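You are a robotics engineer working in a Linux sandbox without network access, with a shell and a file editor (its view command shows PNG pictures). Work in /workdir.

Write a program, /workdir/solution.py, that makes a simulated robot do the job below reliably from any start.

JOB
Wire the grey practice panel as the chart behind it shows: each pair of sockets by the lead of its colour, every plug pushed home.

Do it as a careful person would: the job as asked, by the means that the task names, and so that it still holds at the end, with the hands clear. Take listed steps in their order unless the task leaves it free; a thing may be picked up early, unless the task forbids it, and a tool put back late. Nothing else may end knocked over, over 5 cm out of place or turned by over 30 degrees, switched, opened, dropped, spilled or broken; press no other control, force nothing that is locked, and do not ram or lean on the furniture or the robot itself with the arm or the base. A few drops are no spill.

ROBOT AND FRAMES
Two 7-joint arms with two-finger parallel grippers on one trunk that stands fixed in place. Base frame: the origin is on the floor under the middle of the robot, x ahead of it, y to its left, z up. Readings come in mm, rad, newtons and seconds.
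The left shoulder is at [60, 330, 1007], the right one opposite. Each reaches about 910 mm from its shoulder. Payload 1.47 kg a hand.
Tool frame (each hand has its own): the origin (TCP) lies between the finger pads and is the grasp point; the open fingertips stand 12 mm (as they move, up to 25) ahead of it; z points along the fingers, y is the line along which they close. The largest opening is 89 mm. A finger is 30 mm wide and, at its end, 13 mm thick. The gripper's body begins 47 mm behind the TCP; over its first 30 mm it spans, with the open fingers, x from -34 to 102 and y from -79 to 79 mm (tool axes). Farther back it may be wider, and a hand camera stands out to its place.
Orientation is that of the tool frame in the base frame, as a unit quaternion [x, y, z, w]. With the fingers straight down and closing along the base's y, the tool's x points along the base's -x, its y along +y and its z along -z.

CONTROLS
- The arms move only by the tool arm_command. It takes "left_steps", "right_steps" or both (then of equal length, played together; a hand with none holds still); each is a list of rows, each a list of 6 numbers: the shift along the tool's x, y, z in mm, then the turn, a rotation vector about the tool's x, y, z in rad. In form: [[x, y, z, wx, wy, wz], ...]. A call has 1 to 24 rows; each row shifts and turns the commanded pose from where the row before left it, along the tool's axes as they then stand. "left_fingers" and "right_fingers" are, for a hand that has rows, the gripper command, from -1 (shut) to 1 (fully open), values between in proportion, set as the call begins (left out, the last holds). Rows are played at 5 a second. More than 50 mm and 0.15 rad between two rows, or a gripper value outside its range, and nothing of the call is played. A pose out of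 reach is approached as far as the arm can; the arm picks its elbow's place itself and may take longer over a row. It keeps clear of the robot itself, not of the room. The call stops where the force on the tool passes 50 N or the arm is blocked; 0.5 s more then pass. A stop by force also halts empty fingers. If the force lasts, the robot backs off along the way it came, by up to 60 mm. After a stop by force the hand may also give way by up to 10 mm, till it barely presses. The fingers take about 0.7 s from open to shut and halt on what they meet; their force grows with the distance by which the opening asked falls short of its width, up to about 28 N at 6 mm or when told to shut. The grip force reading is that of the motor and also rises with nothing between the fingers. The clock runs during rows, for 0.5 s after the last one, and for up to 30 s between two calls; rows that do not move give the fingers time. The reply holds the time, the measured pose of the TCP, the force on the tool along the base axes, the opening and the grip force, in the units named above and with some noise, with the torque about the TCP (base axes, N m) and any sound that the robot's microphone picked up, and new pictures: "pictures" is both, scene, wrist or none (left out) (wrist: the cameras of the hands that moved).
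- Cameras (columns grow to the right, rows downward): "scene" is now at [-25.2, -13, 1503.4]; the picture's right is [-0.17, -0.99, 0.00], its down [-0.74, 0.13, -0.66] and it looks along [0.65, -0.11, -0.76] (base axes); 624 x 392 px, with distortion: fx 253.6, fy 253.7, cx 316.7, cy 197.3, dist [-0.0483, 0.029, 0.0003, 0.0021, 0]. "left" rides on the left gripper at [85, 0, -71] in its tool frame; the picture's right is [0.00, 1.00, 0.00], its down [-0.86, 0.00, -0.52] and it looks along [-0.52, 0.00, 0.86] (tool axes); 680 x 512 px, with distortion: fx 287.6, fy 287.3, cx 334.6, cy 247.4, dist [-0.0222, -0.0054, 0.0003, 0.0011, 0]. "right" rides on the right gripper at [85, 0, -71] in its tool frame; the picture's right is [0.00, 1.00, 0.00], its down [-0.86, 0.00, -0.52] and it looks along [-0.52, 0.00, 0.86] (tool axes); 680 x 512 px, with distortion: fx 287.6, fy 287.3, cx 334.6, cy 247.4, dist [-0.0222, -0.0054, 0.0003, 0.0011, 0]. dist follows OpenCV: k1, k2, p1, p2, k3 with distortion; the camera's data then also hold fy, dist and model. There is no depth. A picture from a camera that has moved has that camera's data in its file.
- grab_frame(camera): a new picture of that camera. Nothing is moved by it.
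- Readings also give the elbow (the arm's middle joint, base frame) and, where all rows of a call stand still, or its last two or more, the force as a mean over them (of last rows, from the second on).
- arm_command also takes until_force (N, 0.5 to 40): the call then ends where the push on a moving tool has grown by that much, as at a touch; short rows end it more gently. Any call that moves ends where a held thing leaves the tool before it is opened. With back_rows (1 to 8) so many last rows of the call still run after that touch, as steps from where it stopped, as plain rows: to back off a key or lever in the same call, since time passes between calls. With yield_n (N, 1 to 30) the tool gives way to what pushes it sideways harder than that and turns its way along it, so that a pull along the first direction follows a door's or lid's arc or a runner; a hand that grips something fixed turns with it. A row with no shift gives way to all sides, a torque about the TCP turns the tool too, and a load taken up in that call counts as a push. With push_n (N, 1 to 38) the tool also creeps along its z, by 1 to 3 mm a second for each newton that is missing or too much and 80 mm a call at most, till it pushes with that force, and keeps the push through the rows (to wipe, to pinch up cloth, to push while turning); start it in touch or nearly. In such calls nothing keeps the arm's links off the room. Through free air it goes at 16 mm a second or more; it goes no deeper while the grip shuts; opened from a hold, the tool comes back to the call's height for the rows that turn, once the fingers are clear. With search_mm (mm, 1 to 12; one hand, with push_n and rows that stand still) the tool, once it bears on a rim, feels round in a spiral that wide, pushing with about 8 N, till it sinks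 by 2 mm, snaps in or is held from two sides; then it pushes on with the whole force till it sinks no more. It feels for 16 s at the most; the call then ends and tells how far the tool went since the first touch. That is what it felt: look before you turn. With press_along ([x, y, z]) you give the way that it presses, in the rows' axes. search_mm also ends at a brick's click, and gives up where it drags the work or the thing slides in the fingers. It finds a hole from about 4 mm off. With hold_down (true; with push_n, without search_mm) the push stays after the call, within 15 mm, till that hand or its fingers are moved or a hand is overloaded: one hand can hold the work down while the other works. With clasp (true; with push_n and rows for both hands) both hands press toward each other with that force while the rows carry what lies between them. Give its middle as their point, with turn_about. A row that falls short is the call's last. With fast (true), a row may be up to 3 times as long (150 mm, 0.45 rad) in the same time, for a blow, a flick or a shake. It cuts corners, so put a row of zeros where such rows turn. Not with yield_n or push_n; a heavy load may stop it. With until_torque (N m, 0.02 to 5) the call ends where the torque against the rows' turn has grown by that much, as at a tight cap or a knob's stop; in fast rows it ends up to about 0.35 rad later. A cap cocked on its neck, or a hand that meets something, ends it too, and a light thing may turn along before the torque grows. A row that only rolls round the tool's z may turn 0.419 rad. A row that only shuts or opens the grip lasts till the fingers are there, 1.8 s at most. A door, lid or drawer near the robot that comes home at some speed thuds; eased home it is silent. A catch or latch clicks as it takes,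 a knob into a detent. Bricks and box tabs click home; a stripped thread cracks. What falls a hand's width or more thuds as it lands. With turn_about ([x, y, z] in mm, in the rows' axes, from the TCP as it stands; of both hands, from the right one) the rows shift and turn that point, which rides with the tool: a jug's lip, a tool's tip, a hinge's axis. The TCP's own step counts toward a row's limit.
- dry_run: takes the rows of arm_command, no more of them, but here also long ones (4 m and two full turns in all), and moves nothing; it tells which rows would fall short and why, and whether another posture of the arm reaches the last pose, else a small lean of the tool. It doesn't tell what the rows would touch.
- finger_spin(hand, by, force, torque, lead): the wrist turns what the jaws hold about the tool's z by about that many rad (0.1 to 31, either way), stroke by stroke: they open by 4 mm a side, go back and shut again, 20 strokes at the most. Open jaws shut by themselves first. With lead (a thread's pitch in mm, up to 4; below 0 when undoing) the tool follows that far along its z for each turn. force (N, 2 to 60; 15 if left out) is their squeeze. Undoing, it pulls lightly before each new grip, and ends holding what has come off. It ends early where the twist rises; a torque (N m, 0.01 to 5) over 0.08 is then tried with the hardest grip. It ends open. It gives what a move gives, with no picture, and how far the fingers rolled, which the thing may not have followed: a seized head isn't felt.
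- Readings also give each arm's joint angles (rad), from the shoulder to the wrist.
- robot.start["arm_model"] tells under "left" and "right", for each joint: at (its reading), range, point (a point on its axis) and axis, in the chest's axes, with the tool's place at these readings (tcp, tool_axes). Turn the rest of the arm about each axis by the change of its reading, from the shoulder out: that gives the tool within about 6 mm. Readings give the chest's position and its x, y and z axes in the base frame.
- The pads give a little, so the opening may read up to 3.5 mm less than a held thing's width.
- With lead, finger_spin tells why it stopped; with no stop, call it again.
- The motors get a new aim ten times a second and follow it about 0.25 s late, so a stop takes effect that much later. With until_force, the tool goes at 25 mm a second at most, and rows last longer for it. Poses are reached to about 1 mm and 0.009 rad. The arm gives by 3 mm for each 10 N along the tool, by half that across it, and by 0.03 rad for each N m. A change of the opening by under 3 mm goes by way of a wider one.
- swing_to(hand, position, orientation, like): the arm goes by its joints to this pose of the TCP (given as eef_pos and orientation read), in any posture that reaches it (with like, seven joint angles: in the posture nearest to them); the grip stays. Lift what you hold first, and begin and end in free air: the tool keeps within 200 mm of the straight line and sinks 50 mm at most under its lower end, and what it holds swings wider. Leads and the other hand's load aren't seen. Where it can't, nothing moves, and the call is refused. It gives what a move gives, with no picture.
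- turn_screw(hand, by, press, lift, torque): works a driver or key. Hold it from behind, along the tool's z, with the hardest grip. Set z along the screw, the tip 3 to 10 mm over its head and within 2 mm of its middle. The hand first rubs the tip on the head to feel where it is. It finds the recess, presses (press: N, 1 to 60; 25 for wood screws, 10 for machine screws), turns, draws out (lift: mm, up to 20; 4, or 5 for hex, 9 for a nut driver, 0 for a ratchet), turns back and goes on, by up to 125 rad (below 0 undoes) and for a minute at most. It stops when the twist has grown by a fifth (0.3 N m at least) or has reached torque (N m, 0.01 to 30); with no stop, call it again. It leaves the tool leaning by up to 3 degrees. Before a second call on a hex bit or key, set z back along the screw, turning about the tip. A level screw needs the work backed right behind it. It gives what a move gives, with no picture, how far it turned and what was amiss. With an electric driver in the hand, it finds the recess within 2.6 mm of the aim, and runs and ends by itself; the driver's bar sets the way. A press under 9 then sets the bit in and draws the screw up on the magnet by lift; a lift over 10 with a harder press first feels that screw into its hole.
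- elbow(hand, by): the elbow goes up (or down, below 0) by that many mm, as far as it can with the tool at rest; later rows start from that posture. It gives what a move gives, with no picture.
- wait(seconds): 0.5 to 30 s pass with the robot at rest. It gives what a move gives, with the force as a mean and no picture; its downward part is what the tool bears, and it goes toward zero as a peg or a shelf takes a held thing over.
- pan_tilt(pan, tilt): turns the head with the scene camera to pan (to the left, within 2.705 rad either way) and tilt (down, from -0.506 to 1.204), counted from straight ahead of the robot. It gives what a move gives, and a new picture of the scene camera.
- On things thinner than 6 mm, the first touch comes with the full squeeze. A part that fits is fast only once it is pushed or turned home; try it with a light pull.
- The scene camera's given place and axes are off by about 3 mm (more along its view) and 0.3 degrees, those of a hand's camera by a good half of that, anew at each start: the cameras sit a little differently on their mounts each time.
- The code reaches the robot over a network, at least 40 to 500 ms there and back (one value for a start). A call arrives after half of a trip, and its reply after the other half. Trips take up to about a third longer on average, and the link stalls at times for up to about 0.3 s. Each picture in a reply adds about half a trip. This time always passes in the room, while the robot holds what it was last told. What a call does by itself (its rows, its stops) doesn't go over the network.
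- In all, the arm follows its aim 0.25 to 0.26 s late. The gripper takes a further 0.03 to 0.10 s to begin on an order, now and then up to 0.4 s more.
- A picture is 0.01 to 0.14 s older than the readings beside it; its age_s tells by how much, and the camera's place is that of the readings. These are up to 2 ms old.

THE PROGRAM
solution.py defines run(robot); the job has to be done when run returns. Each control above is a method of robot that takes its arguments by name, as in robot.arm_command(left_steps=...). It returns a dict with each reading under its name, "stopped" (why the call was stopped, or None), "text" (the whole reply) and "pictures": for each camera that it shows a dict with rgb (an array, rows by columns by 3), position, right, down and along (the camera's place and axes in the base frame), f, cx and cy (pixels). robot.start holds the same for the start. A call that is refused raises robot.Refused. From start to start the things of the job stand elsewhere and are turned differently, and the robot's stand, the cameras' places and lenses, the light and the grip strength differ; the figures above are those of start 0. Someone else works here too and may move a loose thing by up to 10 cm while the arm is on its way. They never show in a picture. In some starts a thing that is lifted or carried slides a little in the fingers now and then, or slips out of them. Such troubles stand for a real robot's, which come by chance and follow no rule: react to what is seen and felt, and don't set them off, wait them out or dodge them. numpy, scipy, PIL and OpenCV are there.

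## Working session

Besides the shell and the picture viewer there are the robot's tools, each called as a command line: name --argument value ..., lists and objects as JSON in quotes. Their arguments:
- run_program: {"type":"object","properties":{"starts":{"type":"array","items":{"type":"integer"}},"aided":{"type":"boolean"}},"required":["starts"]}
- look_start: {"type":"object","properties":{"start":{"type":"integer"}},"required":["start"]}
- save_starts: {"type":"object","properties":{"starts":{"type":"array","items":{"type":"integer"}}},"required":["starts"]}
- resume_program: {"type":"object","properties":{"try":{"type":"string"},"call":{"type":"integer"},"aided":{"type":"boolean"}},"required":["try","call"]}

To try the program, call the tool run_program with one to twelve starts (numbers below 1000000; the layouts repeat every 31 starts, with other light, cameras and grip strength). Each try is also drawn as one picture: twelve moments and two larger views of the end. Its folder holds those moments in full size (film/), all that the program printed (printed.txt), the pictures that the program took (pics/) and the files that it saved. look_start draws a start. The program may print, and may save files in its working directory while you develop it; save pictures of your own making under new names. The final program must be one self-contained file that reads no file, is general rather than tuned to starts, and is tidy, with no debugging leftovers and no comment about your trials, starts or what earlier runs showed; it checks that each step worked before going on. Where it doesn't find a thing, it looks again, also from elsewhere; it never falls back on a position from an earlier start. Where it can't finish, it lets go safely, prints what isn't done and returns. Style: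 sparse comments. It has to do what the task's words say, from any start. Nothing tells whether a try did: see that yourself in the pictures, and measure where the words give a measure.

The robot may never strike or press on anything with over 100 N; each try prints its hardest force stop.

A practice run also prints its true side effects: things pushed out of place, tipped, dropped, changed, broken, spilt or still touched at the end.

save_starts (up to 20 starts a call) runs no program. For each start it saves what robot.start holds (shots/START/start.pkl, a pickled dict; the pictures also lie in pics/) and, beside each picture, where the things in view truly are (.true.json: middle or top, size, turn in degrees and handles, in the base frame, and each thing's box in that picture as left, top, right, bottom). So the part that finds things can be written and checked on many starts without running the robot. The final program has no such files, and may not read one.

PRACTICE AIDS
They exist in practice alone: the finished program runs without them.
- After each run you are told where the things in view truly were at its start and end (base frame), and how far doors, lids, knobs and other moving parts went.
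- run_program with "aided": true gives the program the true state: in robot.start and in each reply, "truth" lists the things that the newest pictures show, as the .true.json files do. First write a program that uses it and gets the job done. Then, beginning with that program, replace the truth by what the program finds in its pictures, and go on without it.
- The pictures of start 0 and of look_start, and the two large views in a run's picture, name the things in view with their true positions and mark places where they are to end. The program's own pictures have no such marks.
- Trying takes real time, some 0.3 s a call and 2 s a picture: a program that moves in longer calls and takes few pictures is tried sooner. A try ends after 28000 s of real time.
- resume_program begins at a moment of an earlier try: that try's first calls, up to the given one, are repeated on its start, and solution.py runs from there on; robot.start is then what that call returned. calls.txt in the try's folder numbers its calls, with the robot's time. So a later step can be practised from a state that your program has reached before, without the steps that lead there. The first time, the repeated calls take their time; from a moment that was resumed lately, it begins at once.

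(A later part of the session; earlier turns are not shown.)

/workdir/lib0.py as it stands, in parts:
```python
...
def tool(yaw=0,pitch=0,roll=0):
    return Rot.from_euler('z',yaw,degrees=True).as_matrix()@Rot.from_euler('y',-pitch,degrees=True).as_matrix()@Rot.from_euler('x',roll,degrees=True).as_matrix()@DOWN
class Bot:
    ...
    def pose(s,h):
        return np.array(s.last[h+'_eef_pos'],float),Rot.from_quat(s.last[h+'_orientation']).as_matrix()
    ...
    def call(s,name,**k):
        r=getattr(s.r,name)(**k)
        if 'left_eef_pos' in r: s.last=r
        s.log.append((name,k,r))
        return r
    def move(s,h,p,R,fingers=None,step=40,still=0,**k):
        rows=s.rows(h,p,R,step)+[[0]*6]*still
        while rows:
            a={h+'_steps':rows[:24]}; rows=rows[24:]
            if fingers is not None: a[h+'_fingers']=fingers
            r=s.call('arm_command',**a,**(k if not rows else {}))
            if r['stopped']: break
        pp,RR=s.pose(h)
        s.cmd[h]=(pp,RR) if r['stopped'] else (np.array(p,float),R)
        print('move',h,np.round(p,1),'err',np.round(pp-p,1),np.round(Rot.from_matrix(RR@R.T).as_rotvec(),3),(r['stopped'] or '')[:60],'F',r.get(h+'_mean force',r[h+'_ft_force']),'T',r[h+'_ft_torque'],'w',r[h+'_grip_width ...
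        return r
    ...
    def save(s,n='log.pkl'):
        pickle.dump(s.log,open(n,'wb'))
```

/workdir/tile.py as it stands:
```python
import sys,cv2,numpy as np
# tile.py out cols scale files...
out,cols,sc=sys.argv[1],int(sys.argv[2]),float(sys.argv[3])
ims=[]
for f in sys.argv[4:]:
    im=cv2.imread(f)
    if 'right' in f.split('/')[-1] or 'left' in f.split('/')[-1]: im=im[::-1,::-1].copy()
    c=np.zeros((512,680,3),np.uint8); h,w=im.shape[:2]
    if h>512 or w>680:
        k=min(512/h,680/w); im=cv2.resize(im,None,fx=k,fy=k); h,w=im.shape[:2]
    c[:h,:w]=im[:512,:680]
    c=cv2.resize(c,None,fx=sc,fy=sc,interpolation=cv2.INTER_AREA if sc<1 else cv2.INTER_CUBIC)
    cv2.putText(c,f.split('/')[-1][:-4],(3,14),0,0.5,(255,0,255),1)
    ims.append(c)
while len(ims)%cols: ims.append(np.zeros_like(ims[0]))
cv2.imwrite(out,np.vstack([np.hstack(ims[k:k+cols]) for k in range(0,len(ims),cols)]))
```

resume_program --try "runs/005_start2" --call 26 --aided true

```text
start 2: the program ran to its end; ended at 62 s after 21 calls; force stops 0; side effects: none; picture: runs/006_start2/film.png
truly, at the start (base frame, mm): blue lead middle [381.0, 198.0, 744.0]; blue plug middle [480.0, 214.0, 746.0], turned -91.0 degrees; blue plug middle [480.0, 178.0, 746.0], turned -88.0 degrees; red lead middle [459.0, 222.0, 743.0]; red plug middle [561.0, 231.0, 746.0], turned -92.0 degrees; red plug middle [555.0, 196.0, 746.0], turned -94.0 degrees; yellow lead middle [398.0, 49.0, 743.0]; yellow plug middle [498.0, 54.0, 746.0], turned -97.0 degrees; yellow plug middle [493.0, 19.0, 746.0], turned -97.0 degrees; orange lead middle [394.0, -84.0, 743.0]; orange plug middle [483.0, -38.0, 746.0], turned -73.0 degrees; orange plug middle [493.0, -72.0, 746.0], turned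 -73.0 degrees; green lead middle [404.0, -179.0, 743.0]; green plug middle [495.0, -137.0, 746.0], turned -76.0 degrees; green plug middle [503.0, -171.0, 746.0], turned -76.0 degrees; practice panel middle [637.0, -11.0, 807.0], turned -89.0 degrees
truly, at the end (base frame, mm): blue lead middle [381.0, 198.0, 744.0]; blue plug middle [480.0, 214.0, 746.0], turned -91.0 degrees; blue plug middle [480.0, 178.0, 746.0], turned -88.0 degrees; red lead middle [459.0, 222.0, 743.0]; red plug middle [561.0, 231.0, 746.0], turned -92.0 degrees; red plug middle [555.0, 196.0, 746.0], turned -94.0 degrees; yellow lead middle [398.0, 49.0, 743.0]; yellow plug middle [498.0, 54.0, 746.0], turned -97.0 degrees; yellow plug middle [493.0, 19.0, 746.0], turned -97.0 degrees; orange lead middle [451.0, -89.0, 750.0]; orange plug middle [508.0, -12.0, 747.0], turned -58.0 degrees; orange plug middle [561.0, -79.0, 770.0], turned -88.0 degrees; green lead middle [404.0, -179.0, 743.0]; green plug middle [495.0, -137.0, 746.0], turned -76.0 degrees; green plug middle [503.0, -171.0, 746.0], turned -76.0 degrees; practice panel middle [638.0, -11.0, 807.0], turned -89.0 degrees
ug [560.0, -79.0, 770.0] -88.0 89
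move right [560.2 -80.4 790.7] err [-5.3  1.2 -1.4] [-0.     0.01   0.004]  F [-12.73, -0.38, 3.23] T [-0.06, 0.1, 0.0] w 12.6 t 50.8 []
move right [562.2 -80.4 790.7] err [-7.2  1.2 -1.4] [-0.002  0.012  0.002]  F [-15.47, -1.41, 4.27] T [-0.03, 0.11, -0.09] w 12.6 t 52.3 []
move right [564.2 -80.3 790.7] err [-9.2  1.2 -1.4] [-0.002  0.014  0.002]  F [-17.89, -2.12, 5.34] T [-0.06, 0.09, -0.06] w 12.6 t 53.7 []
    orange plug [508.0, -12.0, 747.0] -58.0 90
    orange plug [561.0, -79.0, 770.0] -88.0 89
time_s: 53.7
left_eef_pos: [347.5, 379.1, 1050.3]
left_orientation: [0.0, 1.0, 0.0, 0.0]
left_ft_force: [-0.2, -0.6, -0.6]
left_mean force: [-0.04, -0.1, -0.1]
left_ft_torque: [-0.03, 0.01, -0.01]
left_grip_width: 88.8
left_grip_force: 0.1
left_joint angles: [0.84, -0.901, -0.651, 2.335, -0.494, 1.59, -2.754]
left_elbow: [-53.7, 498.7, 1222.6]
right_eef_pos: [555.0, -79.1, 789.3]
right_orientation: [-0.013, 1.0, -0.004, -0.007]
right_ft_force: [-18.7, -1.8, 5.5]
right_mean force: [-17.89, -2.12, 5.34]
right_ft_torque: [-0.06, 0.09, -0.06]
right_grip_width: 12.6
right_grip_force: 27.8
right_joint angles: [0.679, 0.539, -0.23, 1.861, 0.168, 0.777, -2.81]
right_elbow: [216.4, -214.1, 1229.9]
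right joints allow a turn about the tool's z of: [6.283, -0.873]
chest position: [-0.7, 0.2, 1007.0]
chest axes: [[1.0, 0.0, 0.0005], [0.0, 1.0, 0.0], [-0.0005, 0.0, 1.0]]
head pan, tilt: [0.101, 0.944]
move right [555.  -79.1 789.3] err [ 0.  -0.1  0. ] [ 0.002 -0.002  0.002]  F [-1.57, 2.21, -0.26] T [0.02, -0.02, 0.06] w 12.6 t 55.2 []
move right [554.  -79.1 789.3] err [ 0.9 -0.2  0. ] [ 0.002 -0.004  0.004]  F [1.2, 3.13, -1.74] T [0.05, -0.04, 0.1] w 12.6 t 56.6 []
move right [553.  -79.1 789.3] err [ 1.9 -0.2  0. ] [ 0.002 -0.006  0.004]  F [3.92, 3.72, -2.45] T [0.07, -0.05, 0.09] w 12.6 t 58.1 []
move right [552.  -79.2 789.3] err [ 2.7 -0.2  0. ] [ 0.004 -0.006  0.004]  F [6.5, 4.75, -5.17] T [0.11, 0.01, 0.15] w 12.6 t 59.5 []
move right [554.7 -79.4 789.3] err [ 0.6 -1.1  0.4] [ 0.002  0.    -0.004]  F [-0.23, -0.13, -0.07] T [0.0, 0.0, -0.01] w 26.6 t 60.9 []
    orange plug [508.0, -12.0, 747.0] -58.0 90
    orange plug [561.0, -79.0, 770.0] -88.0 90
move right [544.7 -79.4 829.3] err [ 0.1 -1.1  0.1] [ 0.002 -0.002 -0.002]  F [1.1, 0.1, -0.3] T [0.02, -0.03, -0.01] w 26.6 t 62.0 []
    orange plug [508.0, -12.0, 747.0] -58.0 90
    orange plug [561.0, -79.0, 770.0] -88.0 90
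    practice panel [638.0, -11.0, 807.0] -89.0 0
```

```bash
cd /workdir; head -22 runs/006_start2/printed.txt; P=runs/006_start2/pics; ls $P/*.png; python3 tile.py v/a.png 3 1 $(ls $P/0*right.png | tail -6)
```

```text
move right [536.2 -81.  790.7] err [-0.3 -0.1  0.5] [0. 0. 0.]  F [-0.14, 0.11, -0.1] T [-0.04, 0.01, 0.04] w 12.6 t 33.4 []
move right [538.2 -80.9 790.7] err [-0.3  0.2  0.2] [0. 0. 0.]  F [0.05, 0.13, -0.03] T [0.0, 0.0, 0.01] w 12.6 t 34.8 []
move right [540.2 -80.9 790.7] err [-1.1 -0.5  0. ] [-0.     0.002 -0.   ]  F [-2.06, 0.93, -0.47] T [-0.04, 0.04, 0.05] w 12.6 t 36.2 []
    orange plug [501.0, -20.0, 747.0] -63.0 90
    orange plug [545.0, -81.0, 772.0] -89.0 90
move right [542.2 -80.8 790.7] err [-2.3  0.  -0.4] [-0.     0.008  0.004]  F [-5.11, 1.08, -0.79] T [0.01, 0.14, 0.05] w 12.6 t 37.7 []
move right [544.2 -80.8 790.7] err [-1.9  1.1 -1.3] [0.002 0.008 0.006]  F [-2.73, 2.55, -3.09] T [0.04, 0.16, 0.09] w 12.6 t 39.2 []
move right [546.2 -80.7 790.7] err [-1.8  0.9 -1.5] [-0.     0.008  0.006]  F [-3.38, 2.27, -2.85] T [0.06, 0.13, 0.08] w 12.6 t 40.6 []
    orange plug [504.0, -17.0, 747.0] -62.0 90
    orange plug [551.0, -79.0, 770.0] -88.0 89
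move right [548.2 -80.7 790.7] err [-1.1  1.1 -1.3] [0.002 0.004 0.006]  F [-1.79, 2.6, -3.57] T [0.06, 0.16, 0.07] w 12.6 t 42.1 []
move right [550.2 -80.6 790.7] err [-2.2  1.  -1.5] [0.002 0.008 0.008]  F [-2.58, 3.16, -3.48] T [0.07, 0.13, 0.12] w 12.6 t 43.5 []
move right [552.2 -80.6 790.7] err [-3.   1.2 -1.3] [-0.     0.008  0.006]  F [-4.95, 1.64, -2.0] T [0.05, 0.19, 0.05] w 12.6 t 45.0 []
    orange plug [506.0, -15.0, 747.0] -60.0 90
    orange plug [555.0, -79.0, 770.0] -88.0 89
move right [554.2 -80.5 790.7] err [-3.9  1.1 -1.4] [-0.     0.01   0.004]  F [-7.5, 0.96, -0.86] T [0.03, 0.15, 0.04] w 12.6 t 46.5 []
move right [556.2 -80.5 790.7] err [-5.5  1.1 -1.4] [-0.     0.01   0.004]  F [-8.46, 0.97, -0.22] T [0.06, 0.14, 0.02] w 12.6 t 47.9 []
move right [558.2 -80.5 790.7] err [-4.   1.4 -1.7] [-0.     0.008  0.004]  F [-6.43, 1.1, 0.59] T [0.01, 0.1, 0.05] w 12.6 t 49.3 ['heard: snap']
    orange plug [508.0, -13.0, 747.0] -58.0 90
    orange plug [560.0, -79.0, 770.0] -88.0 89
move right [560.2 -80.4 790.7] err [-5.3  1.2 -1.4] [-0.     0.01   0.004]  F [-12.73, -0.38, 3.23] T [-0.06, 0.1, 0.0] w 12.6 t 50.8 []
move right [562.2 -80.4 790.7] err [-7.2  1.2 -1.4] [-0.002  0.012  0.002]  F [-15.47, -1.41, 4.27] T [-0.03, 0.11, -0.09] w 12.6 t 52.3 []
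runs/006_start2/pics/032_right.png
runs/006_start2/pics/036_right.png
runs/006_start2/pics/039_right.png
runs/006_start2/pics/043_right.png
runs/006_start2/pics/047_right.png
runs/006_start2/pics/051_right.png
runs/006_start2/pics/057_right.png
runs/006_start2/pics/058_right.png
```

View /workdir/v/a.png

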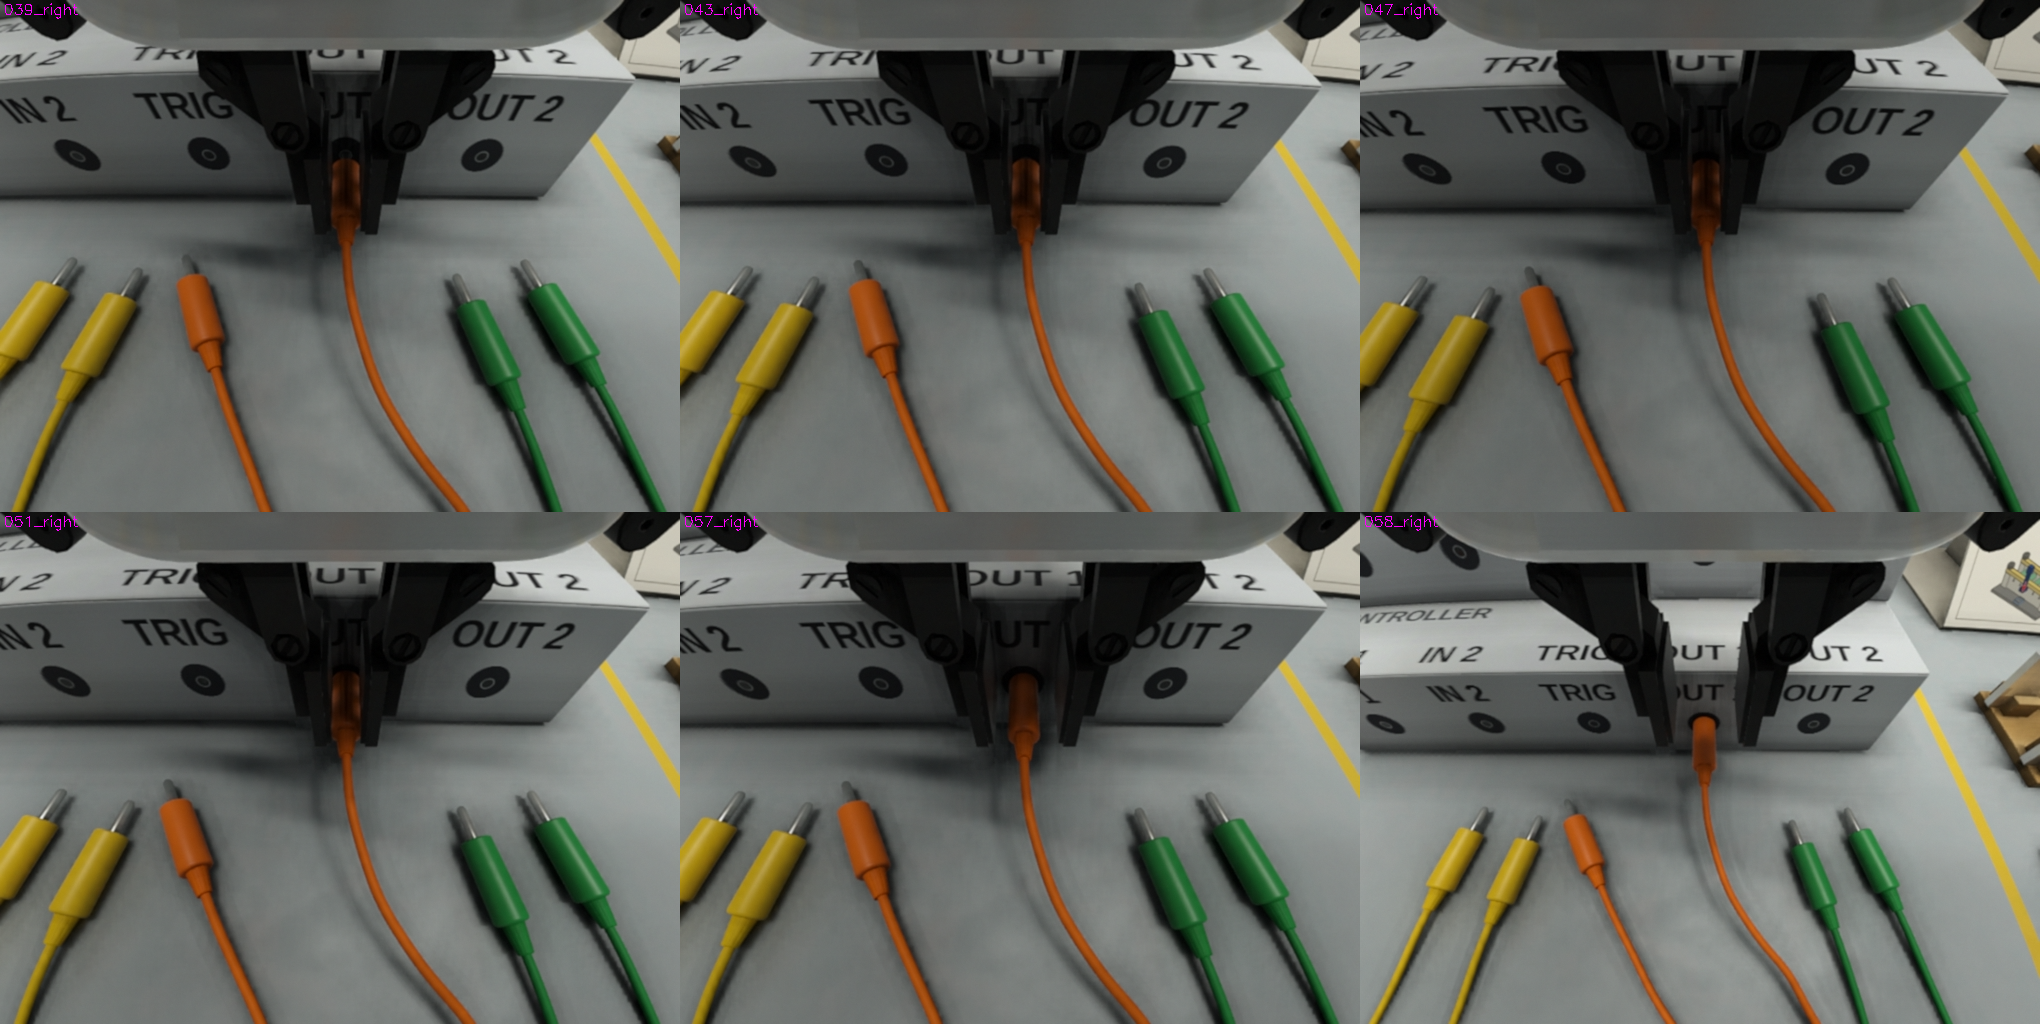

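```bash
cd /workdir; cat > e4.py <<'E'
WIRING={'red':(0,2),'yellow':(1,4),'green':(2,1),'orange':(3,0),'blue':(4,3)}
PARK={'left':[330,400,1030],'right':[330,-400,1030]}
SH={'left':np.array([60,330.]),'right':np.array([60,-330.])}
def uv(a): return np.array([np.cos(np.radians(a)),np.sin(np.radians(a)),0])
class J(Bot):
    cur=None
    def use(s,h):
        if s.cur and s.cur!=h:
            p,R=s.cmd[s.cur]; s.move(s.cur,[p[0]-30,p[1],950],R); s.move(s.cur,PARK[s.cur],tool())
        s.cur=h
    def truth(s):
        r=s.call('grab_frame',camera='scene'); return r['truth']
    def sock(s,row,k):
        u=uv(s.ph); v=uv(s.ph+90)
        return s.pc+u*(-65+65*row)+v*66*(2-k)+[0,0,-37+66*row]
    def free(s,col):
        out=[]
        for t in s.truth():
            if t['name']==col+' plug':
                c=np.array(t['centre'])
                if min(np.linalg.norm(c-(s.sock(r,k)-uv(s.ph)*14)) for r in(0,1) for k in range(5))>8:
                    out.append((c,(t['yaw']+90+180)%360-180,t['tilt']))
        return out
    def job(s,col,row,side=None):
        if s.cur:
            p,R=s.cmd[s.cur]; s.move(s.cur,[p[0]-30,p[1],950],R); s.move(s.cur,PARK[s.cur],tool()); s.cur=None
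        S=s.sock(row,WIRING[col][row]); f=s.free(col); print('FREE',col,f)
        other=s.sock(1-row,WIRING[col][1-row])
        f.sort(key=lambda t:t[0][1]*np.sign(other[1]-S[1]))
        c,a,tilt=f[0]
        h=min(SH,key=lambda h:max(np.linalg.norm(c[:2]-SH[h]),np.linalg.norm(S[:2]-SH[h])))
        if a>50: h='left'
        if a<-50: h='right'
        s.use(h)
        g=c-uv(a)*7
        s.move(h,[g[0],g[1],900],tool(a),fingers=-0.4)
        s.move(h,[g[0],g[1],800],tool(a),still=2,pictures='wrist')
        s.move(h,[g[0],g[1],c[2]+19.7],tool(a),step=8,still=1)
        s.move(h,[g[0],g[1],c[2]+19.7],tool(a),fingers=-1,still=3)
        dz=s.pose(h)[0][2]-c[2]
        s.move(h,[g[0],g[1],860],tool(a),step=20)
        u=uv(s.ph); T=S+[0,0,dz]
        s.move(h,[*(T-u*60)[:2],870],tool(s.ph),step=20)
        s.move(h,T-u*42,tool(s.ph),step=15,still=2,pictures='wrist')
        r=s.move(h,T-u*13,tool(s.ph),step=2,until_force=13)
        p,R=s.pose(h)
        s.move(h,p,R,fingers=-0.45,still=2)
        s.move(h,p-u*10+[0,0,50],R,step=15)
        s.move(h,[T[0]-90,s.pc[1]*.5+T[1]*.5,930],tool(0,10),fingers=-1,pictures='wrist')
def run(robot):
    b=J(robot)
    b.move('left',PARK['left'],tool()); b.move('right',PARK['right'],tool())
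    b.call('pan_tilt',pan=0.0,tilt=0.95)
    t=[t for t in b.truth() if 'panel' in t['name']][0]
    b.pc=np.array(t['centre']); b.ph=t['yaw']+90
    print(robot.dry_run(right_steps=[[-300,600,260,0,0,0],[0,0,0,0,0,-1.5]]))
    for col in ['red','yellow','green','orange','blue']:
        for row in (0,1):
            b.job(col,row)
    b.truth()
E
cat lib0.py e4.py > solution.py
```

```text
(no output)
```

run_program --starts '[11]' --aided true

```text
start 11: the program crashed; ended at 6 s after 4 calls; force stops 0; side effects: none; picture: runs/007_start11/film.png
truly, at the start (base frame, mm): blue lead middle [378.0, 165.0, 743.0]; blue plug middle [478.0, 169.0, 746.0], turned -97.0 degrees; blue plug middle [474.0, 134.0, 746.0], turned -97.0 degrees; red lead middle [361.0, 87.0, 743.0]; red plug middle [460.0, 70.0, 746.0], turned -110.0 degrees; red plug middle [448.0, 37.0, 746.0], turned -110.0 degrees; yellow lead middle [393.0, -30.0, 743.0]; yellow plug middle [490.0, -8.0, 746.0], turned -88.0 degrees; yellow plug middle [492.0, -43.0, 746.0], turned -88.0 degrees; orange lead middle [400.0, -112.0, 743.0]; orange plug middle [497.0, -88.0, 746.0], turned -86.0 degrees; orange plug middle [499.0, -123.0, 746.0], turned -86.0 degrees; green lead middle [394.0, -181.0, 743.0]; green plug middle [494.0, -180.0, 746.0], turned -100.0 degrees; green plug middle [488.0, -215.0, 746.0], turned -100.0 degrees; practice panel middle [626.0, 14.0, 807.0], turned -89.0 degrees
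truly, at the end (base frame, mm): blue lead middle [378.0, 165.0, 743.0]; blue plug middle [478.0, 169.0, 746.0], turned -97.0 degrees; blue plug middle [474.0, 134.0, 746.0], turned -97.0 degrees; red lead middle [361.0, 87.0, 743.0]; red plug middle [460.0, 70.0, 746.0], turned -110.0 degrees; red plug middle [448.0, 37.0, 746.0], turned -110.0 degrees; yellow lead middle [393.0, -30.0, 743.0]; yellow plug middle [490.0, -8.0, 746.0], turned -88.0 degrees; yellow plug middle [492.0, -43.0, 746.0], turned -88.0 degrees; orange lead middle [400.0, -112.0, 743.0]; orange plug middle [497.0, -88.0, 746.0], turned -86.0 degrees; orange plug middle [499.0, -123.0, 746.0], turned -86.0 degrees; green lead middle [394.0, -181.0, 743.0]; green plug middle [494.0, -180.0, 746.0], turned -100.0 degrees; green plug middle [488.0, -215.0, 746.0], turned -100.0 degrees; brass spacer middle [378.0, 370.0, 749.0], turned -90.0 degrees
move left [ 330  400 1030] err [-0.3  0.  -0.8] [-0.004 -0.002 -0.002]  F [1.0, -1.0, -0.3] T [0.05, 0.02, -0.04] w 88.7 t 2.2 []
move right [ 330 -400 1030] err [0.2 0.3 0.6] [0. 0. 0.]  F [-0.3, -0.5, 0.4] T [0.01, -0.01, 0.0] w 88.8 t 4.8 []
Traceback (most recent call last):
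  File "solution.py", line 97, in run
    t=[t for t in b.truth() if 'panel' in t['name']][0]
      ~~~~~~~~~~~~~~~~~~~~~~~~~~~~~~~~~~~~~~~~~~~~~~^^^
IndexError: list index out of range
```

```bash
cd /workdir; cat > e5.py <<'E'
PARK={'left':[330,400,1030],'right':[330,-400,1030]}
def run(robot):
    b=Bot(robot)
    b.move('left',PARK['left'],tool(),fingers=-1)
    b.move('right',[500,0,1100],tool(0,55),fingers=-1,still=2,pictures='wrist')
    b.move('right',[440,0,950],tool(0,20),still=2,pictures='wrist')
    b.move('right',[440,-150,950],tool(0,20),still=2,pictures='wrist')
    d=robot.dry_run(right_steps=[[-300,600,260,0,0,0],[0,0,0,0,0,-1.5]])
    print(d)
    print(robot.dry_run(right_steps=[[0,0,10,0,0,0]]))
    b.move('right',PARK['right'],tool())
    b.move('left',[440,150,950],tool(0,20),still=2,pictures='wrist')
    b.save()
E
cat lib0.py e5.py | sed "s/^        print('move'/        0 and print('move'/" > solution.py
```

```text
(no output)
```

run_program --starts '[0,3,6,10,13,14,16,19,20,27,29,4]' --aided true

```text
start 0: the program ran to its end; ended at 14 s after 8 calls; force stops 0; side effects: none; picture: runs/008_start0/film.png
truly, at the start (base frame, mm): blue lead middle [466.0, 16.0, 744.0]; blue plug middle [545.0, 76.0, 746.0], turned -64.0 degrees; blue plug middle [562.0, 45.0, 747.0], turned -62.0 degrees; red lead middle [470.0, -9.0, 744.0]; red plug middle [567.0, -32.0, 746.0], turned -112.0 degrees; red plug middle [555.0, -63.0, 746.0], turned -112.0 degrees; yellow lead middle [459.0, -153.0, 743.0]; yellow plug middle [551.0, -116.0, 746.0], turned -78.0 degrees; yellow plug middle [559.0, -150.0, 746.0], turned -78.0 degrees; orange lead middle [462.0, -224.0, 743.0]; orange plug middle [556.0, -189.0, 746.0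], turned -80.0 degrees; orange plug middle [562.0, -224.0, 746.0], turned -80.0 degrees; green lead middle [455.0, -329.0, 743.0]; green plug middle [552.0, -305.0, 746.0], turned -87.0 degrees; green plug middle [554.0, -340.0, 746.0], turned -87.0 degrees; brass spacer middle [428.0, 215.0, 749.0], turned -90.0 degrees
truly, at the end (base frame, mm): blue lead middle [466.0, 16.0, 744.0]; blue plug middle [545.0, 76.0, 746.0], turned -64.0 degrees; blue plug middle [562.0, 45.0, 747.0], turned -62.0 degrees; red lead middle [470.0, -9.0, 744.0]; red plug middle [567.0, -32.0, 746.0], turned -112.0 degrees; red plug middle [555.0, -63.0, 746.0], turned -112.0 degrees; yellow lead middle [459.0, -153.0, 743.0]; yellow plug middle [551.0, -116.0, 746.0], turned -78.0 degrees; yellow plug middle [559.0, -150.0, 746.0], turned -78.0 degrees; orange lead middle [462.0, -224.0, 743.0]; orange plug middle [556.0, -189.0, 746.0], turned -80.0 degrees; orange plug middle [562.0, -224.0, 746.0], turned -80.0 degrees; green lead middle [455.0, -329.0, 743.0]; green plug middle [552.0, -305.0, 746.0], turned -87.0 degrees; green plug middle [554.0, -340.0, 746.0], turned -87.0 degrees; brass spacer middle [428.0, 215.0, 749.0], turned -90.0 degrees
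row is in reach': '', 'truth': [{'name': 'blue lead', 'centre': [466.0, 16.0, 744.0], 'corners': [[408.0, 1.0, 744.0], [418.0, -20.0, 742.0], [537.0, 32.0, 747.0], [520.0, 63.0, 746.0]], 'top_z': 747.0}, {'name': 'blue plug', 'centre': [545.0, 76.0, 746.0], 'size': [13.0, 13.0, 58.0], 'yaw': -64.0, 'tilt': 90, 'foot_top_z': [739.0, 754.0]}, {'name': 'blue plug', 'centre': [562.0, 45.0, 747.0], 'size': [13.0, 13.0, 58.0], 'yaw': -62.0, 'tilt': 89, 'foot_top_z': [739.0, 754.0]}, {'name': 'red lead', 'centre': [470.0, -9.0, 744.0], 'corners': [[411.0, 0.0, 748.0], [529.0, -53.0, 746.0], [541.0, -21.0, 746.0], [421.0, 28.0, 743.0]], 'top_z': 748.0}, {'name': 'red plug', 'centre': [567.0, -32.0, 746.0], 'size': [13.0, 13.0, 58.0], 'yaw': -112.0, 'tilt': 90, 'foot_top_z': [739.0, 754.0]}, {'name': 'red plug', 'centre': [555.0, -63.0, 746.0], 'size': [13.0, 13.0, 58.0], 'yaw': -112.0, 'tilt': 90, 'foot_top_z': [739.0, 754.0]}, {'name': 'yellow lead', 'centre': [459.0, -153.0, 743.0], 'corners': [[399.0, -155.0, 742.0], [405.0, -178.0, 742.0], [531.0, -156.0, 746.0], [524.0, -121.0, 746.0]], 'top_z': 746.0}, {'name': 'yellow plug', 'centre': [551.0, -116.0, 746.0], 'size': [13.0, 13.0, 58.0], 'yaw': -78.0, 'tilt': 90, 'foot_top_z': [740.0, 753.0]}, {'name': 'yellow plug', 'centre': [559.0, -150.0, 746.0], 'size': [13.0, 13.0, 58.0], 'yaw': -78.0, 'tilt': 90, 'foot_top_z': [740.0, 753.0]}, {'name': 'orange lead', 'centre': [462.0, -224.0, 743.0], 'corners': [[402.0, -224.0, 742.0], [408.0, -247.0, 742.0], [534.0, -229.0, 746.0], [528.0, -194.0, 746.0]], 'top_z': 746.0}, {'name': 'orange plug', 'centre': [556.0, -189.0, 746.0], 'size': [13.0, 13.0, 58.0], 'yaw': -80.0, 'tilt': 90, 'foot_top_z': [740.0, 753.0]}, {'name': 'orange plug', 'centre': [562.0, -224.0, 746.0], 'size': [13.0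, 13.0, 58.0], 'yaw': -80.0, 'tilt': 90, 'foot_top_z': [740.0, 753.0]}, {'name': 'green lead', 'centre': [455.0, -329.0, 743.0], 'corners': [[396.0, -322.0, 742.0], [401.0, -349.0, 742.0], [526.0, -342.0, 746.0], [524.0, -307.0, 746.0]], 'top_z': 746.0}, {'name': 'green plug', 'centre': [552.0, -305.0, 746.0], 'size': [13.0, 13.0, 58.0], 'yaw': -87.0, 'tilt': 90, 'foot_top_z': [740.0, 753.0]}, {'name': 'green plug', 'centre': [554.0, -340.0, 746.0], 'size': [13.0, 13.0, 58.0], 'yaw': -87.0, 'tilt': 90, 'foot_top_z': [740.0, 753.0]}, {'name': 'camera foot', 'centre': [468.0, 385.0, 773.0], 'size': [130.0, 90.0, 66.0], 'yaw': -90.0, 'tilt': 0, 'foot_top_z': [740.0, 806.0]}], 'pictures': {}}

start 3: the program ran to its end; ended at 18 s after 8 calls; force stops 0; side effects: none; picture: runs/008_start3/film.png
truly, at the start (base frame, mm): blue lead middle [439.0, 113.0, 743.0]; blue plug middle [533.0, 79.0, 746.0], turned -120.0 degrees; blue plug middle [516.0, 49.0, 746.0], turned -120.0 degrees; red lead middle [388.0, -38.0, 743.0]; red plug middle [489.0, -32.0, 746.0], turned -97.0 degrees; red plug middle [484.0, -67.0, 746.0], turned -97.0 degrees; yellow lead middle [374.0, -153.0, 744.0]; yellow plug middle [470.0, -110.0, 746.0], turned -77.0 degrees; yellow plug middle [468.0, -145.0, 746.0], turned -70.0 degrees; orange lead middle [379.0, -201.0, 744.0]; orange plug middle [473.0, -190.0, 746.0], turned -94.0 degrees; orange plug middle [482.0, -215.0, 746.0], turned -90.0 degrees; green lead middle [349.0, -308.0, 743.0]; green plug middle [440.0, -266.0, 746.0], turned -75.0 degrees; green plug middle [449.0, -300.0, 746.0], turned -75.0 degrees; practice panel middle [657.0, -163.0, 807.0], turned -91.0 degrees
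truly, at the end (base frame, mm): blue lead middle [439.0, 113.0, 743.0]; blue plug middle [533.0, 79.0, 746.0], turned -120.0 degrees; blue plug middle [516.0, 49.0, 746.0], turned -120.0 degrees; red lead middle [388.0, -38.0, 743.0]; red plug middle [489.0, -32.0, 746.0], turned -97.0 degrees; red plug middle [484.0, -67.0, 746.0], turned -97.0 degrees; yellow lead middle [374.0, -153.0, 744.0]; yellow plug middle [470.0, -110.0, 746.0], turned -77.0 degrees; yellow plug middle [468.0, -145.0, 746.0], turned -70.0 degrees; orange lead middle [379.0, -201.0, 744.0]; orange plug middle [473.0, -190.0, 746.0], turned -94.0 degrees; orange plug middle [482.0, -215.0, 746.0], turned -90.0 degrees; green lead middle [349.0, -308.0, 743.0]; green plug middle [440.0, -266.0, 746.0], turned -75.0 degrees; green plug middle [449.0, -300.0, 746.0], turned -75.0 degrees; brass spacer middle [378.0, 215.0, 749.0], turned -90.0 degrees
ch': '', 'truth': [{'name': 'blue lead', 'centre': [439.0, 113.0, 743.0], 'corners': [[383.0, 134.0, 742.0], [492.0, 63.0, 746.0], [509.0, 93.0, 746.0], [396.0, 153.0, 742.0]], 'top_z': 746.0}, {'name': 'blue plug', 'centre': [533.0, 79.0, 746.0], 'size': [13.0, 13.0, 58.0], 'yaw': -120.0, 'tilt': 90, 'foot_top_z': [740.0, 753.0]}, {'name': 'blue plug', 'centre': [516.0, 49.0, 746.0], 'size': [13.0, 13.0, 58.0], 'yaw': -120.0, 'tilt': 90, 'foot_top_z': [740.0, 753.0]}, {'name': 'red lead', 'centre': [388.0, -38.0, 743.0], 'corners': [[328.0, -46.0, 742.0], [457.0, -63.0, 746.0], [461.0, -29.0, 746.0], [332.0, -16.0, 742.0]], 'top_z': 746.0}, {'name': 'red plug', 'centre': [489.0, -32.0, 746.0], 'size': [13.0, 13.0, 58.0], 'yaw': -97.0, 'tilt': 90, 'foot_top_z': [740.0, 753.0]}, {'name': 'red plug', 'centre': [484.0, -67.0, 746.0], 'size': [13.0, 13.0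, 58.0], 'yaw': -97.0, 'tilt': 90, 'foot_top_z': [740.0, 753.0]}, {'name': 'yellow lead', 'centre': [374.0, -153.0, 744.0], 'corners': [[314.0, -155.0, 746.0], [322.0, -177.0, 749.0], [441.0, -155.0, 746.0], [442.0, -116.0, 746.0]], 'top_z': 749.0}, {'name': 'yellow plug', 'centre': [470.0, -110.0, 746.0], 'size': [13.0, 13.0, 58.0], 'yaw': -77.0, 'tilt': 90, 'foot_top_z': [739.0, 754.0]}, {'name': 'yellow plug', 'centre': [468.0, -145.0, 746.0], 'size': [13.0, 13.0, 58.0], 'yaw': -70.0, 'tilt': 90, 'foot_top_z': [739.0, 754.0]}, {'name': 'orange lead', 'centre': [379.0, -201.0, 744.0], 'corners': [[321.0, -192.0, 742.0], [321.0, -215.0, 742.0], [454.0, -215.0, 746.0], [445.0, -188.0, 746.0]], 'top_z': 746.0}, {'name': 'orange plug', 'centre': [473.0, -190.0, 746.0], 'size': [13.0, 13.0, 58.0], 'yaw': -94.0, 'tilt': 90, 'foot_top_z': [739.0, 754.0]}, {'name': 'orange plug', 'centre': [482.0, -215.0, 746.0], 'size': [13.0, 13.0, 58.0], 'yaw': -90.0, 'tilt': 90, 'foot_top_z': [740.0, 753.0]}, {'name': 'green lead', 'centre': [349.0, -308.0, 743.0], 'corners': [[291.0, -310.0, 742.0], [296.0, -336.0, 742.0], [421.0, -307.0, 746.0], [413.0, -273.0, 746.0]], 'top_z': 746.0}, {'name': 'green plug', 'centre': [440.0, -266.0, 746.0], 'size': [13.0, 13.0, 58.0], 'yaw': -75.0, 'tilt': 90, 'foot_top_z': [740.0, 753.0]}, {'name': 'green plug', 'centre': [449.0, -300.0, 746.0], 'size': [13.0, 13.0, 58.0], 'yaw': -75.0, 'tilt': 90, 'foot_top_z': [740.0, 753.0]}, {'name': 'practice panel', 'centre': [657.0, -163.0, 807.0], 'size': [360.0, 130.0, 134.0], 'yaw': -91.0, 'tilt': 0, 'foot_top_z': [740.0, 874.0]}], 'pictures': {}}

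start 6: the program ran to its end; ended at 15 s after 8 calls; force stops 0; side effects: none; picture: runs/008_start6/film.png
truly, at the start (base frame, mm): blue lead middle [389.0, 241.0, 743.0]; blue plug middle [478.0, 287.0, 746.0], turned -72.0 degrees; blue plug middle [488.0, 254.0, 746.0], turned -72.0 degrees; red lead middle [411.0, 168.0, 743.0]; red plug middle [507.0, 198.0, 746.0], turned -83.0 degrees; red plug middle [511.0, 163.0, 746.0], turned -83.0 degrees; yellow lead middle [396.0, 36.0, 744.0]; yellow plug middle [479.0, 91.0, 746.0], turned -66.0 degrees; yellow plug middle [493.0, 59.0, 746.0], turned -68.0 degrees; orange lead middle [399.0, 0.0, 744.0]; orange plug middle [500.0, 3.0, 746.0], turned -98.0 degrees; orange plug middle [494.0, -31.0, 746.0], turned -97.0 degrees; green lead middle [405.0, -148.0, 743.0]; green plug middle [490.0, -96.0, 746.0], turned -69.0 degrees; green plug middle [503.0, -128.0, 746.0], turned -69.0 degrees; brass spacer middle [378.0, 415.0, 749.0], turned -90.0 degrees
truly, at the end (base frame, mm): blue lead middle [389.0, 241.0, 743.0]; blue plug middle [478.0, 287.0, 746.0], turned -72.0 degrees; blue plug middle [488.0, 254.0, 746.0], turned -72.0 degrees; red lead middle [411.0, 168.0, 743.0]; red plug middle [507.0, 198.0, 746.0], turned -83.0 degrees; red plug middle [511.0, 163.0, 746.0], turned -83.0 degrees; yellow lead middle [396.0, 36.0, 744.0]; yellow plug middle [479.0, 91.0, 746.0], turned -66.0 degrees; yellow plug middle [493.0, 59.0, 746.0], turned -68.0 degrees; orange lead middle [399.0, 0.0, 744.0]; orange plug middle [500.0, 3.0, 746.0], turned -98.0 degrees; orange plug middle [494.0, -31.0, 746.0], turned -97.0 degrees; green lead middle [405.0, -148.0, 743.0]; green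 plug middle [490.0, -96.0, 746.0], turned -69.0 degrees; green plug middle [503.0, -128.0, 746.0], turned -69.0 degrees; practice panel middle [629.0, 75.0, 807.0], turned -87.0 degrees
 is in reach', 'every row is in reach': '', 'truth': [{'name': 'blue lead', 'centre': [389.0, 241.0, 743.0], 'corners': [[330.0, 236.0, 742.0], [339.0, 212.0, 742.0], [462.0, 246.0, 746.0], [451.0, 279.0, 746.0]], 'top_z': 746.0}, {'name': 'blue plug', 'centre': [478.0, 287.0, 746.0], 'size': [13.0, 13.0, 58.0], 'yaw': -72.0, 'tilt': 90, 'foot_top_z': [740.0, 753.0]}, {'name': 'blue plug', 'centre': [488.0, 254.0, 746.0], 'size': [13.0, 13.0, 58.0], 'yaw': -72.0, 'tilt': 90, 'foot_top_z': [740.0, 753.0]}, {'name': 'red lead', 'centre': [411.0, 168.0, 743.0], 'corners': [[347.0, 172.0, 742.0], [355.0, 146.0, 742.0], [483.0, 160.0, 746.0], [479.0, 194.0, 746.0]], 'top_z': 746.0}, {'name': 'red plug', 'centre': [507.0, 198.0, 746.0], 'size': [13.0, 13.0, 58.0], 'yaw': -83.0, 'tilt': 90, 'foot_top_z': [740.0, 753.0]}, {'name': 'red plug', 'centre': [511.0, 163.0, 746.0], 'size': [13.0, 13.0, 58.0], 'yaw': -83.0, 'tilt': 90, 'foot_top_z': [740.0, 753.0]}, {'name': 'yellow lead', 'centre': [396.0, 36.0, 744.0], 'corners': [[337.0, 22.0, 747.0], [348.0, 1.0, 744.0], [467.0, 48.0, 746.0], [454.0, 79.0, 746.0]], 'top_z': 747.0}, {'name': 'yellow plug', 'centre': [479.0, 91.0, 746.0], 'size': [13.0, 13.0, 58.0], 'yaw': -66.0, 'tilt': 90, 'foot_top_z': [739.0, 754.0]}, {'name': 'yellow plug', 'centre': [493.0, 59.0, 746.0], 'size': [13.0, 13.0, 58.0], 'yaw': -68.0, 'tilt': 90, 'foot_top_z': [739.0, 754.0]}, {'name': 'orange lead', 'centre': [399.0, 0.0, 744.0], 'corners': [[340.0, -4.0, 742.0], [466.0, -28.0, 746.0], [472.0, 7.0, 746.0], [342.0, 19.0, 743.0]], 'top_z': 746.0}, {'name': 'orange plug',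 'centre': [500.0, 3.0, 746.0], 'size': [13.0, 13.0, 58.0], 'yaw': -98.0, 'tilt': 90, 'foot_top_z': [739.0, 754.0]}, {'name': 'orange plug', 'centre': [494.0, -31.0, 746.0], 'size': [13.0, 13.0, 58.0], 'yaw': -97.0, 'tilt': 90, 'foot_top_z': [739.0, 754.0]}, {'name': 'green lead', 'centre': [405.0, -148.0, 743.0], 'corners': [[347.0, -160.0, 742.0], [360.0, -184.0, 742.0], [477.0, -138.0, 746.0], [464.0, -106.0, 746.0]], 'top_z': 746.0}, {'name': 'green plug', 'centre': [490.0, -96.0, 746.0], 'size': [13.0, 13.0, 58.0], 'yaw': -69.0, 'tilt': 90, 'foot_top_z': [740.0, 753.0]}, {'name': 'green plug', 'centre': [503.0, -128.0, 746.0], 'size': [13.0, 13.0, 58.0], 'yaw': -69.0, 'tilt': 90, 'foot_top_z': [740.0, 753.0]}, {'name': 'track bed', 'centre': [428.0, -355.0, 779.0], 'size': [250.0, 160.0, 78.0], 'yaw': -90.0, 'tilt': 0, 'foot_top_z': [740.0, 818.0]}], 'pictures': {}}

start 10: the program ran to its end; ended at 16 s after 8 calls; force stops 0; side effects: none; picture: runs/008_start10/film.png
truly, at the start (base frame, mm): blue lead middle [599.0, 239.0, 743.0]; blue plug middle [699.0, 246.0, 746.0], turned -96.0 degrees; blue plug middle [695.0, 212.0, 746.0], turned -96.0 degrees; red lead middle [424.0, 48.0, 743.0]; red plug middle [518.0, 82.0, 746.0], turned -80.0 degrees; red plug middle [524.0, 48.0, 746.0], turned -80.0 degrees; yellow lead middle [464.0, -22.0, 743.0]; yellow plug middle [562.0, -2.0, 746.0], turned -89.0 degrees; yellow plug middle [563.0, -37.0, 746.0], turned -89.0 degrees; orange lead middle [416.0, -68.0, 743.0]; orange plug middle [515.0, -75.0, 746.0], turned -105.0 degrees; orange plug middle [507.0, -109.0, 746.0], turned -105.0 degrees; green lead middle [395.0, -197.0, 743.0]; green plug middle [487.0, -158.0, 746.0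], turned -77.0 degrees; green plug middle [494.0, -192.0, 746.0], turned -77.0 degrees; brass spacer middle [428.0, 315.0, 749.0], turned -90.0 degrees
truly, at the end (base frame, mm): blue lead middle [599.0, 239.0, 743.0]; blue plug middle [699.0, 246.0, 746.0], turned -96.0 degrees; blue plug middle [695.0, 212.0, 746.0], turned -96.0 degrees; red lead middle [424.0, 48.0, 743.0]; red plug middle [518.0, 82.0, 746.0], turned -80.0 degrees; red plug middle [524.0, 48.0, 746.0], turned -80.0 degrees; yellow lead middle [464.0, -22.0, 743.0]; yellow plug middle [562.0, -2.0, 746.0], turned -89.0 degrees; yellow plug middle [563.0, -37.0, 746.0], turned -89.0 degrees; orange lead middle [416.0, -68.0, 743.0]; orange plug middle [515.0, -75.0, 746.0], turned -105.0 degrees; orange plug middle [507.0, -109.0, 746.0], turned -105.0 degrees; green lead middle [395.0, -197.0, 743.0]; green plug middle [487.0, -158.0, 746.0], turned -77.0 degrees; green plug middle [494.0, -192.0, 746.0], turned -77.0 degrees; brass spacer middle [428.0, 315.0, 749.0], turned -90.0 degrees
', 'every row is in reach': '', 'truth': [{'name': 'blue lead', 'centre': [599.0, 239.0, 743.0], 'corners': [[539.0, 235.0, 742.0], [667.0, 214.0, 746.0], [671.0, 249.0, 746.0], [543.0, 258.0, 742.0]], 'top_z': 746.0}, {'name': 'blue plug', 'centre': [699.0, 246.0, 746.0], 'size': [13.0, 13.0, 58.0], 'yaw': -96.0, 'tilt': 90, 'foot_top_z': [740.0, 753.0]}, {'name': 'blue plug', 'centre': [695.0, 212.0, 746.0], 'size': [13.0, 13.0, 58.0], 'yaw': -96.0, 'tilt': 90, 'foot_top_z': [740.0, 753.0]}, {'name': 'red lead', 'centre': [424.0, 48.0, 743.0], 'corners': [[363.0, 53.0, 742.0], [368.0, 23.0, 742.0], [496.0, 43.0, 746.0], [490.0, 77.0, 746.0]], 'top_z': 746.0}, {'name': 'red plug', 'centre': [518.0, 82.0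, 746.0], 'size': [13.0, 13.0, 58.0], 'yaw': -80.0, 'tilt': 90, 'foot_top_z': [740.0, 753.0]}, {'name': 'red plug', 'centre': [524.0, 48.0, 746.0], 'size': [13.0, 13.0, 58.0], 'yaw': -80.0, 'tilt': 90, 'foot_top_z': [740.0, 753.0]}, {'name': 'yellow lead', 'centre': [464.0, -22.0, 743.0], 'corners': [[405.0, -13.0, 742.0], [407.0, -36.0, 742.0], [535.0, -38.0, 746.0], [534.0, -3.0, 746.0]], 'top_z': 746.0}, {'name': 'yellow plug', 'centre': [562.0, -2.0, 746.0], 'size': [13.0, 13.0, 58.0], 'yaw': -89.0, 'tilt': 90, 'foot_top_z': [740.0, 753.0]}, {'name': 'yellow plug', 'centre': [563.0, -37.0, 746.0], 'size': [13.0, 13.0, 58.0], 'yaw': -89.0, 'tilt': 90, 'foot_top_z': [740.0, 753.0]}, {'name': 'orange lead', 'centre': [416.0, -68.0, 743.0], 'corners': [[357.0, -66.0, 742.0], [479.0, -102.0, 746.0], [488.0, -68.0, 746.0], [361.0, -43.0, 742.0]], 'top_z': 746.0}, {'name': 'orange plug', 'centre': [515.0, -75.0, 746.0], 'size': [13.0, 13.0, 58.0], 'yaw': -105.0, 'tilt': 90, 'foot_top_z': [740.0, 753.0]}, {'name': 'orange plug', 'centre': [507.0, -109.0, 746.0], 'size': [13.0, 13.0, 58.0], 'yaw': -105.0, 'tilt': 90, 'foot_top_z': [740.0, 753.0]}, {'name': 'green lead', 'centre': [395.0, -197.0, 743.0], 'corners': [[335.0, -201.0, 742.0], [345.0, -227.0, 742.0], [467.0, -199.0, 746.0], [459.0, -164.0, 746.0]], 'top_z': 746.0}, {'name': 'green plug', 'centre': [487.0, -158.0, 746.0], 'size': [13.0, 13.0, 58.0], 'yaw': -77.0, 'tilt': 90, 'foot_top_z': [740.0, 753.0]}, {'name': 'green plug', 'centre': [494.0, -192.0, 746.0], 'size': [13.0, 13.0, 58.0], 'yaw': -77.0, 'tilt': 90, 'foot_top_z': [740.0, 753.0]}, {'name': 'brass spacer', 'centre': [428.0, 370.0, 749.0], 'size': [12.0, 12.0, 18.0], 'yaw': -90.0, 'tilt': 0, 'foot_top_z': [740.0, 758.0]}], 'pictures': {}}

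start 13: the program ran to its end; ended at 17 s after 8 calls; force stops 0; side effects: none; picture: runs/008_start13/film.png
truly, at the start (base frame, mm): blue lead middle [497.0, 121.0, 743.0]; blue plug middle [596.0, 135.0, 746.0], turned -92.0 degrees; blue plug middle [594.0, 100.0, 746.0], turned -92.0 degrees; red lead middle [461.0, -31.0, 743.0]; red plug middle [561.0, -26.0, 746.0], turned -97.0 degrees; red plug middle [557.0, -61.0, 746.0], turned -97.0 degrees; yellow lead middle [431.0, -106.0, 743.0]; yellow plug middle [531.0, -102.0, 746.0], turned -98.0 degrees; yellow plug middle [527.0, -137.0, 746.0], turned -98.0 degrees; orange lead middle [440.0, -179.0, 743.0]; orange plug middle [540.0, -177.0, 746.0], turned -99.0 degrees; orange plug middle [535.0, -211.0, 746.0], turned -99.0 degrees; green lead middle [463.0, -345.0, 743.0]; green plug middle [551.0, -297.0, 746.0], turned -72.0 degrees; green plug middle [562.0, -330.0, 746.0], turned -72.0 degrees; brass spacer middle [428.0, 215.0, 749.0], turned -90.0 degrees
truly, at the end (base frame, mm): blue lead middle [497.0, 121.0, 743.0]; blue plug middle [596.0, 135.0, 746.0], turned -92.0 degrees; blue plug middle [594.0, 100.0, 746.0], turned -92.0 degrees; red lead middle [461.0, -31.0, 743.0]; red plug middle [561.0, -26.0, 746.0], turned -97.0 degrees; red plug middle [557.0, -61.0, 746.0], turned -97.0 degrees; yellow lead middle [431.0, -106.0, 743.0]; yellow plug middle [531.0, -102.0, 746.0], turned -98.0 degrees; yellow plug middle [527.0, -137.0, 746.0], turned -98.0 degrees; orange lead middle [440.0, -179.0, 743.0]; orange plug middle [540.0, -177.0, 746.0], turned -99.0 degrees; orange plug middle [535.0, -211.0, 746.0], turned -99.0 degrees; green lead middle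 [463.0, -345.0, 743.0]; green plug middle [551.0, -297.0, 746.0], turned -72.0 degrees; green plug middle [562.0, -330.0, 746.0], turned -72.0 degrees; brass spacer middle [428.0, 215.0, 749.0], turned -90.0 degrees
ch': '', 'truth': [{'name': 'blue lead', 'centre': [497.0, 121.0, 743.0], 'corners': [[437.0, 113.0, 742.0], [566.0, 101.0, 746.0], [568.0, 136.0, 746.0], [439.0, 136.0, 742.0]], 'top_z': 746.0}, {'name': 'blue plug', 'centre': [596.0, 135.0, 746.0], 'size': [13.0, 13.0, 58.0], 'yaw': -92.0, 'tilt': 90, 'foot_top_z': [740.0, 753.0]}, {'name': 'blue plug', 'centre': [594.0, 100.0, 746.0], 'size': [13.0, 13.0, 58.0], 'yaw': -92.0, 'tilt': 90, 'foot_top_z': [740.0, 753.0]}, {'name': 'red lead', 'centre': [461.0, -31.0, 743.0], 'corners': [[401.0, -39.0, 742.0], [529.0, -58.0, 746.0], [534.0, -23.0, 746.0], [401.0, -12.0, 742.0]], 'top_z': 746.0}, {'name': 'red plug', 'centre': [561.0, -26.0, 746.0], 'size': [13.0, 13.0, 58.0], 'yaw': -97.0, 'tilt': 90, 'foot_top_z': [740.0, 753.0]}, {'name': 'red plug', 'centre': [557.0, -61.0, 746.0], 'size': [13.0, 13.0, 58.0], 'yaw': -97.0, 'tilt': 90, 'foot_top_z': [740.0, 753.0]}, {'name': 'yellow lead', 'centre': [431.0, -106.0, 743.0], 'corners': [[372.0, -112.0, 742.0], [499.0, -133.0, 746.0], [504.0, -98.0, 746.0], [374.0, -88.0, 742.0]], 'top_z': 746.0}, {'name': 'yellow plug', 'centre': [531.0, -102.0, 746.0], 'size': [13.0, 13.0, 58.0], 'yaw': -98.0, 'tilt': 90, 'foot_top_z': [740.0, 753.0]}, {'name': 'yellow plug', 'centre': [527.0, -137.0, 746.0], 'size': [13.0, 13.0, 58.0], 'yaw': -98.0, 'tilt': 90, 'foot_top_z': [740.0, 753.0]}, {'name': 'orange lead', 'centre': [440.0, -179.0, 743.0], 'corners': [[381.0, -184.0, 742.0], [507.0, -207.0, 746.0], [512.0, -172.0, 746.0], [383.0, -160.0, 742.0]], 'top_z': 746.0}, {'name':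 'orange plug', 'centre': [540.0, -177.0, 746.0], 'size': [13.0, 13.0, 58.0], 'yaw': -99.0, 'tilt': 90, 'foot_top_z': [740.0, 753.0]}, {'name': 'orange plug', 'centre': [535.0, -211.0, 746.0], 'size': [13.0, 13.0, 58.0], 'yaw': -99.0, 'tilt': 90, 'foot_top_z': [740.0, 753.0]}, {'name': 'green lead', 'centre': [463.0, -345.0, 743.0], 'corners': [[404.0, -354.0, 742.0], [416.0, -378.0, 742.0], [535.0, -339.0, 746.0], [524.0, -306.0, 746.0]], 'top_z': 746.0}, {'name': 'green plug', 'centre': [551.0, -297.0, 746.0], 'size': [13.0, 13.0, 58.0], 'yaw': -72.0, 'tilt': 90, 'foot_top_z': [740.0, 753.0]}, {'name': 'green plug', 'centre': [562.0, -330.0, 746.0], 'size': [13.0, 13.0, 58.0], 'yaw': -72.0, 'tilt': 90, 'foot_top_z': [740.0, 753.0]}, {'name': 'practice panel', 'centre': [685.0, -137.0, 807.0], 'size': [360.0, 130.0, 134.0], 'yaw': -88.0, 'tilt': 0, 'foot_top_z': [740.0, 874.0]}], 'pictures': {}}

start 14: the program ran to its end; ended at 14 s after 8 calls; force stops 0; side effects: none; picture: runs/008_start14/film.png
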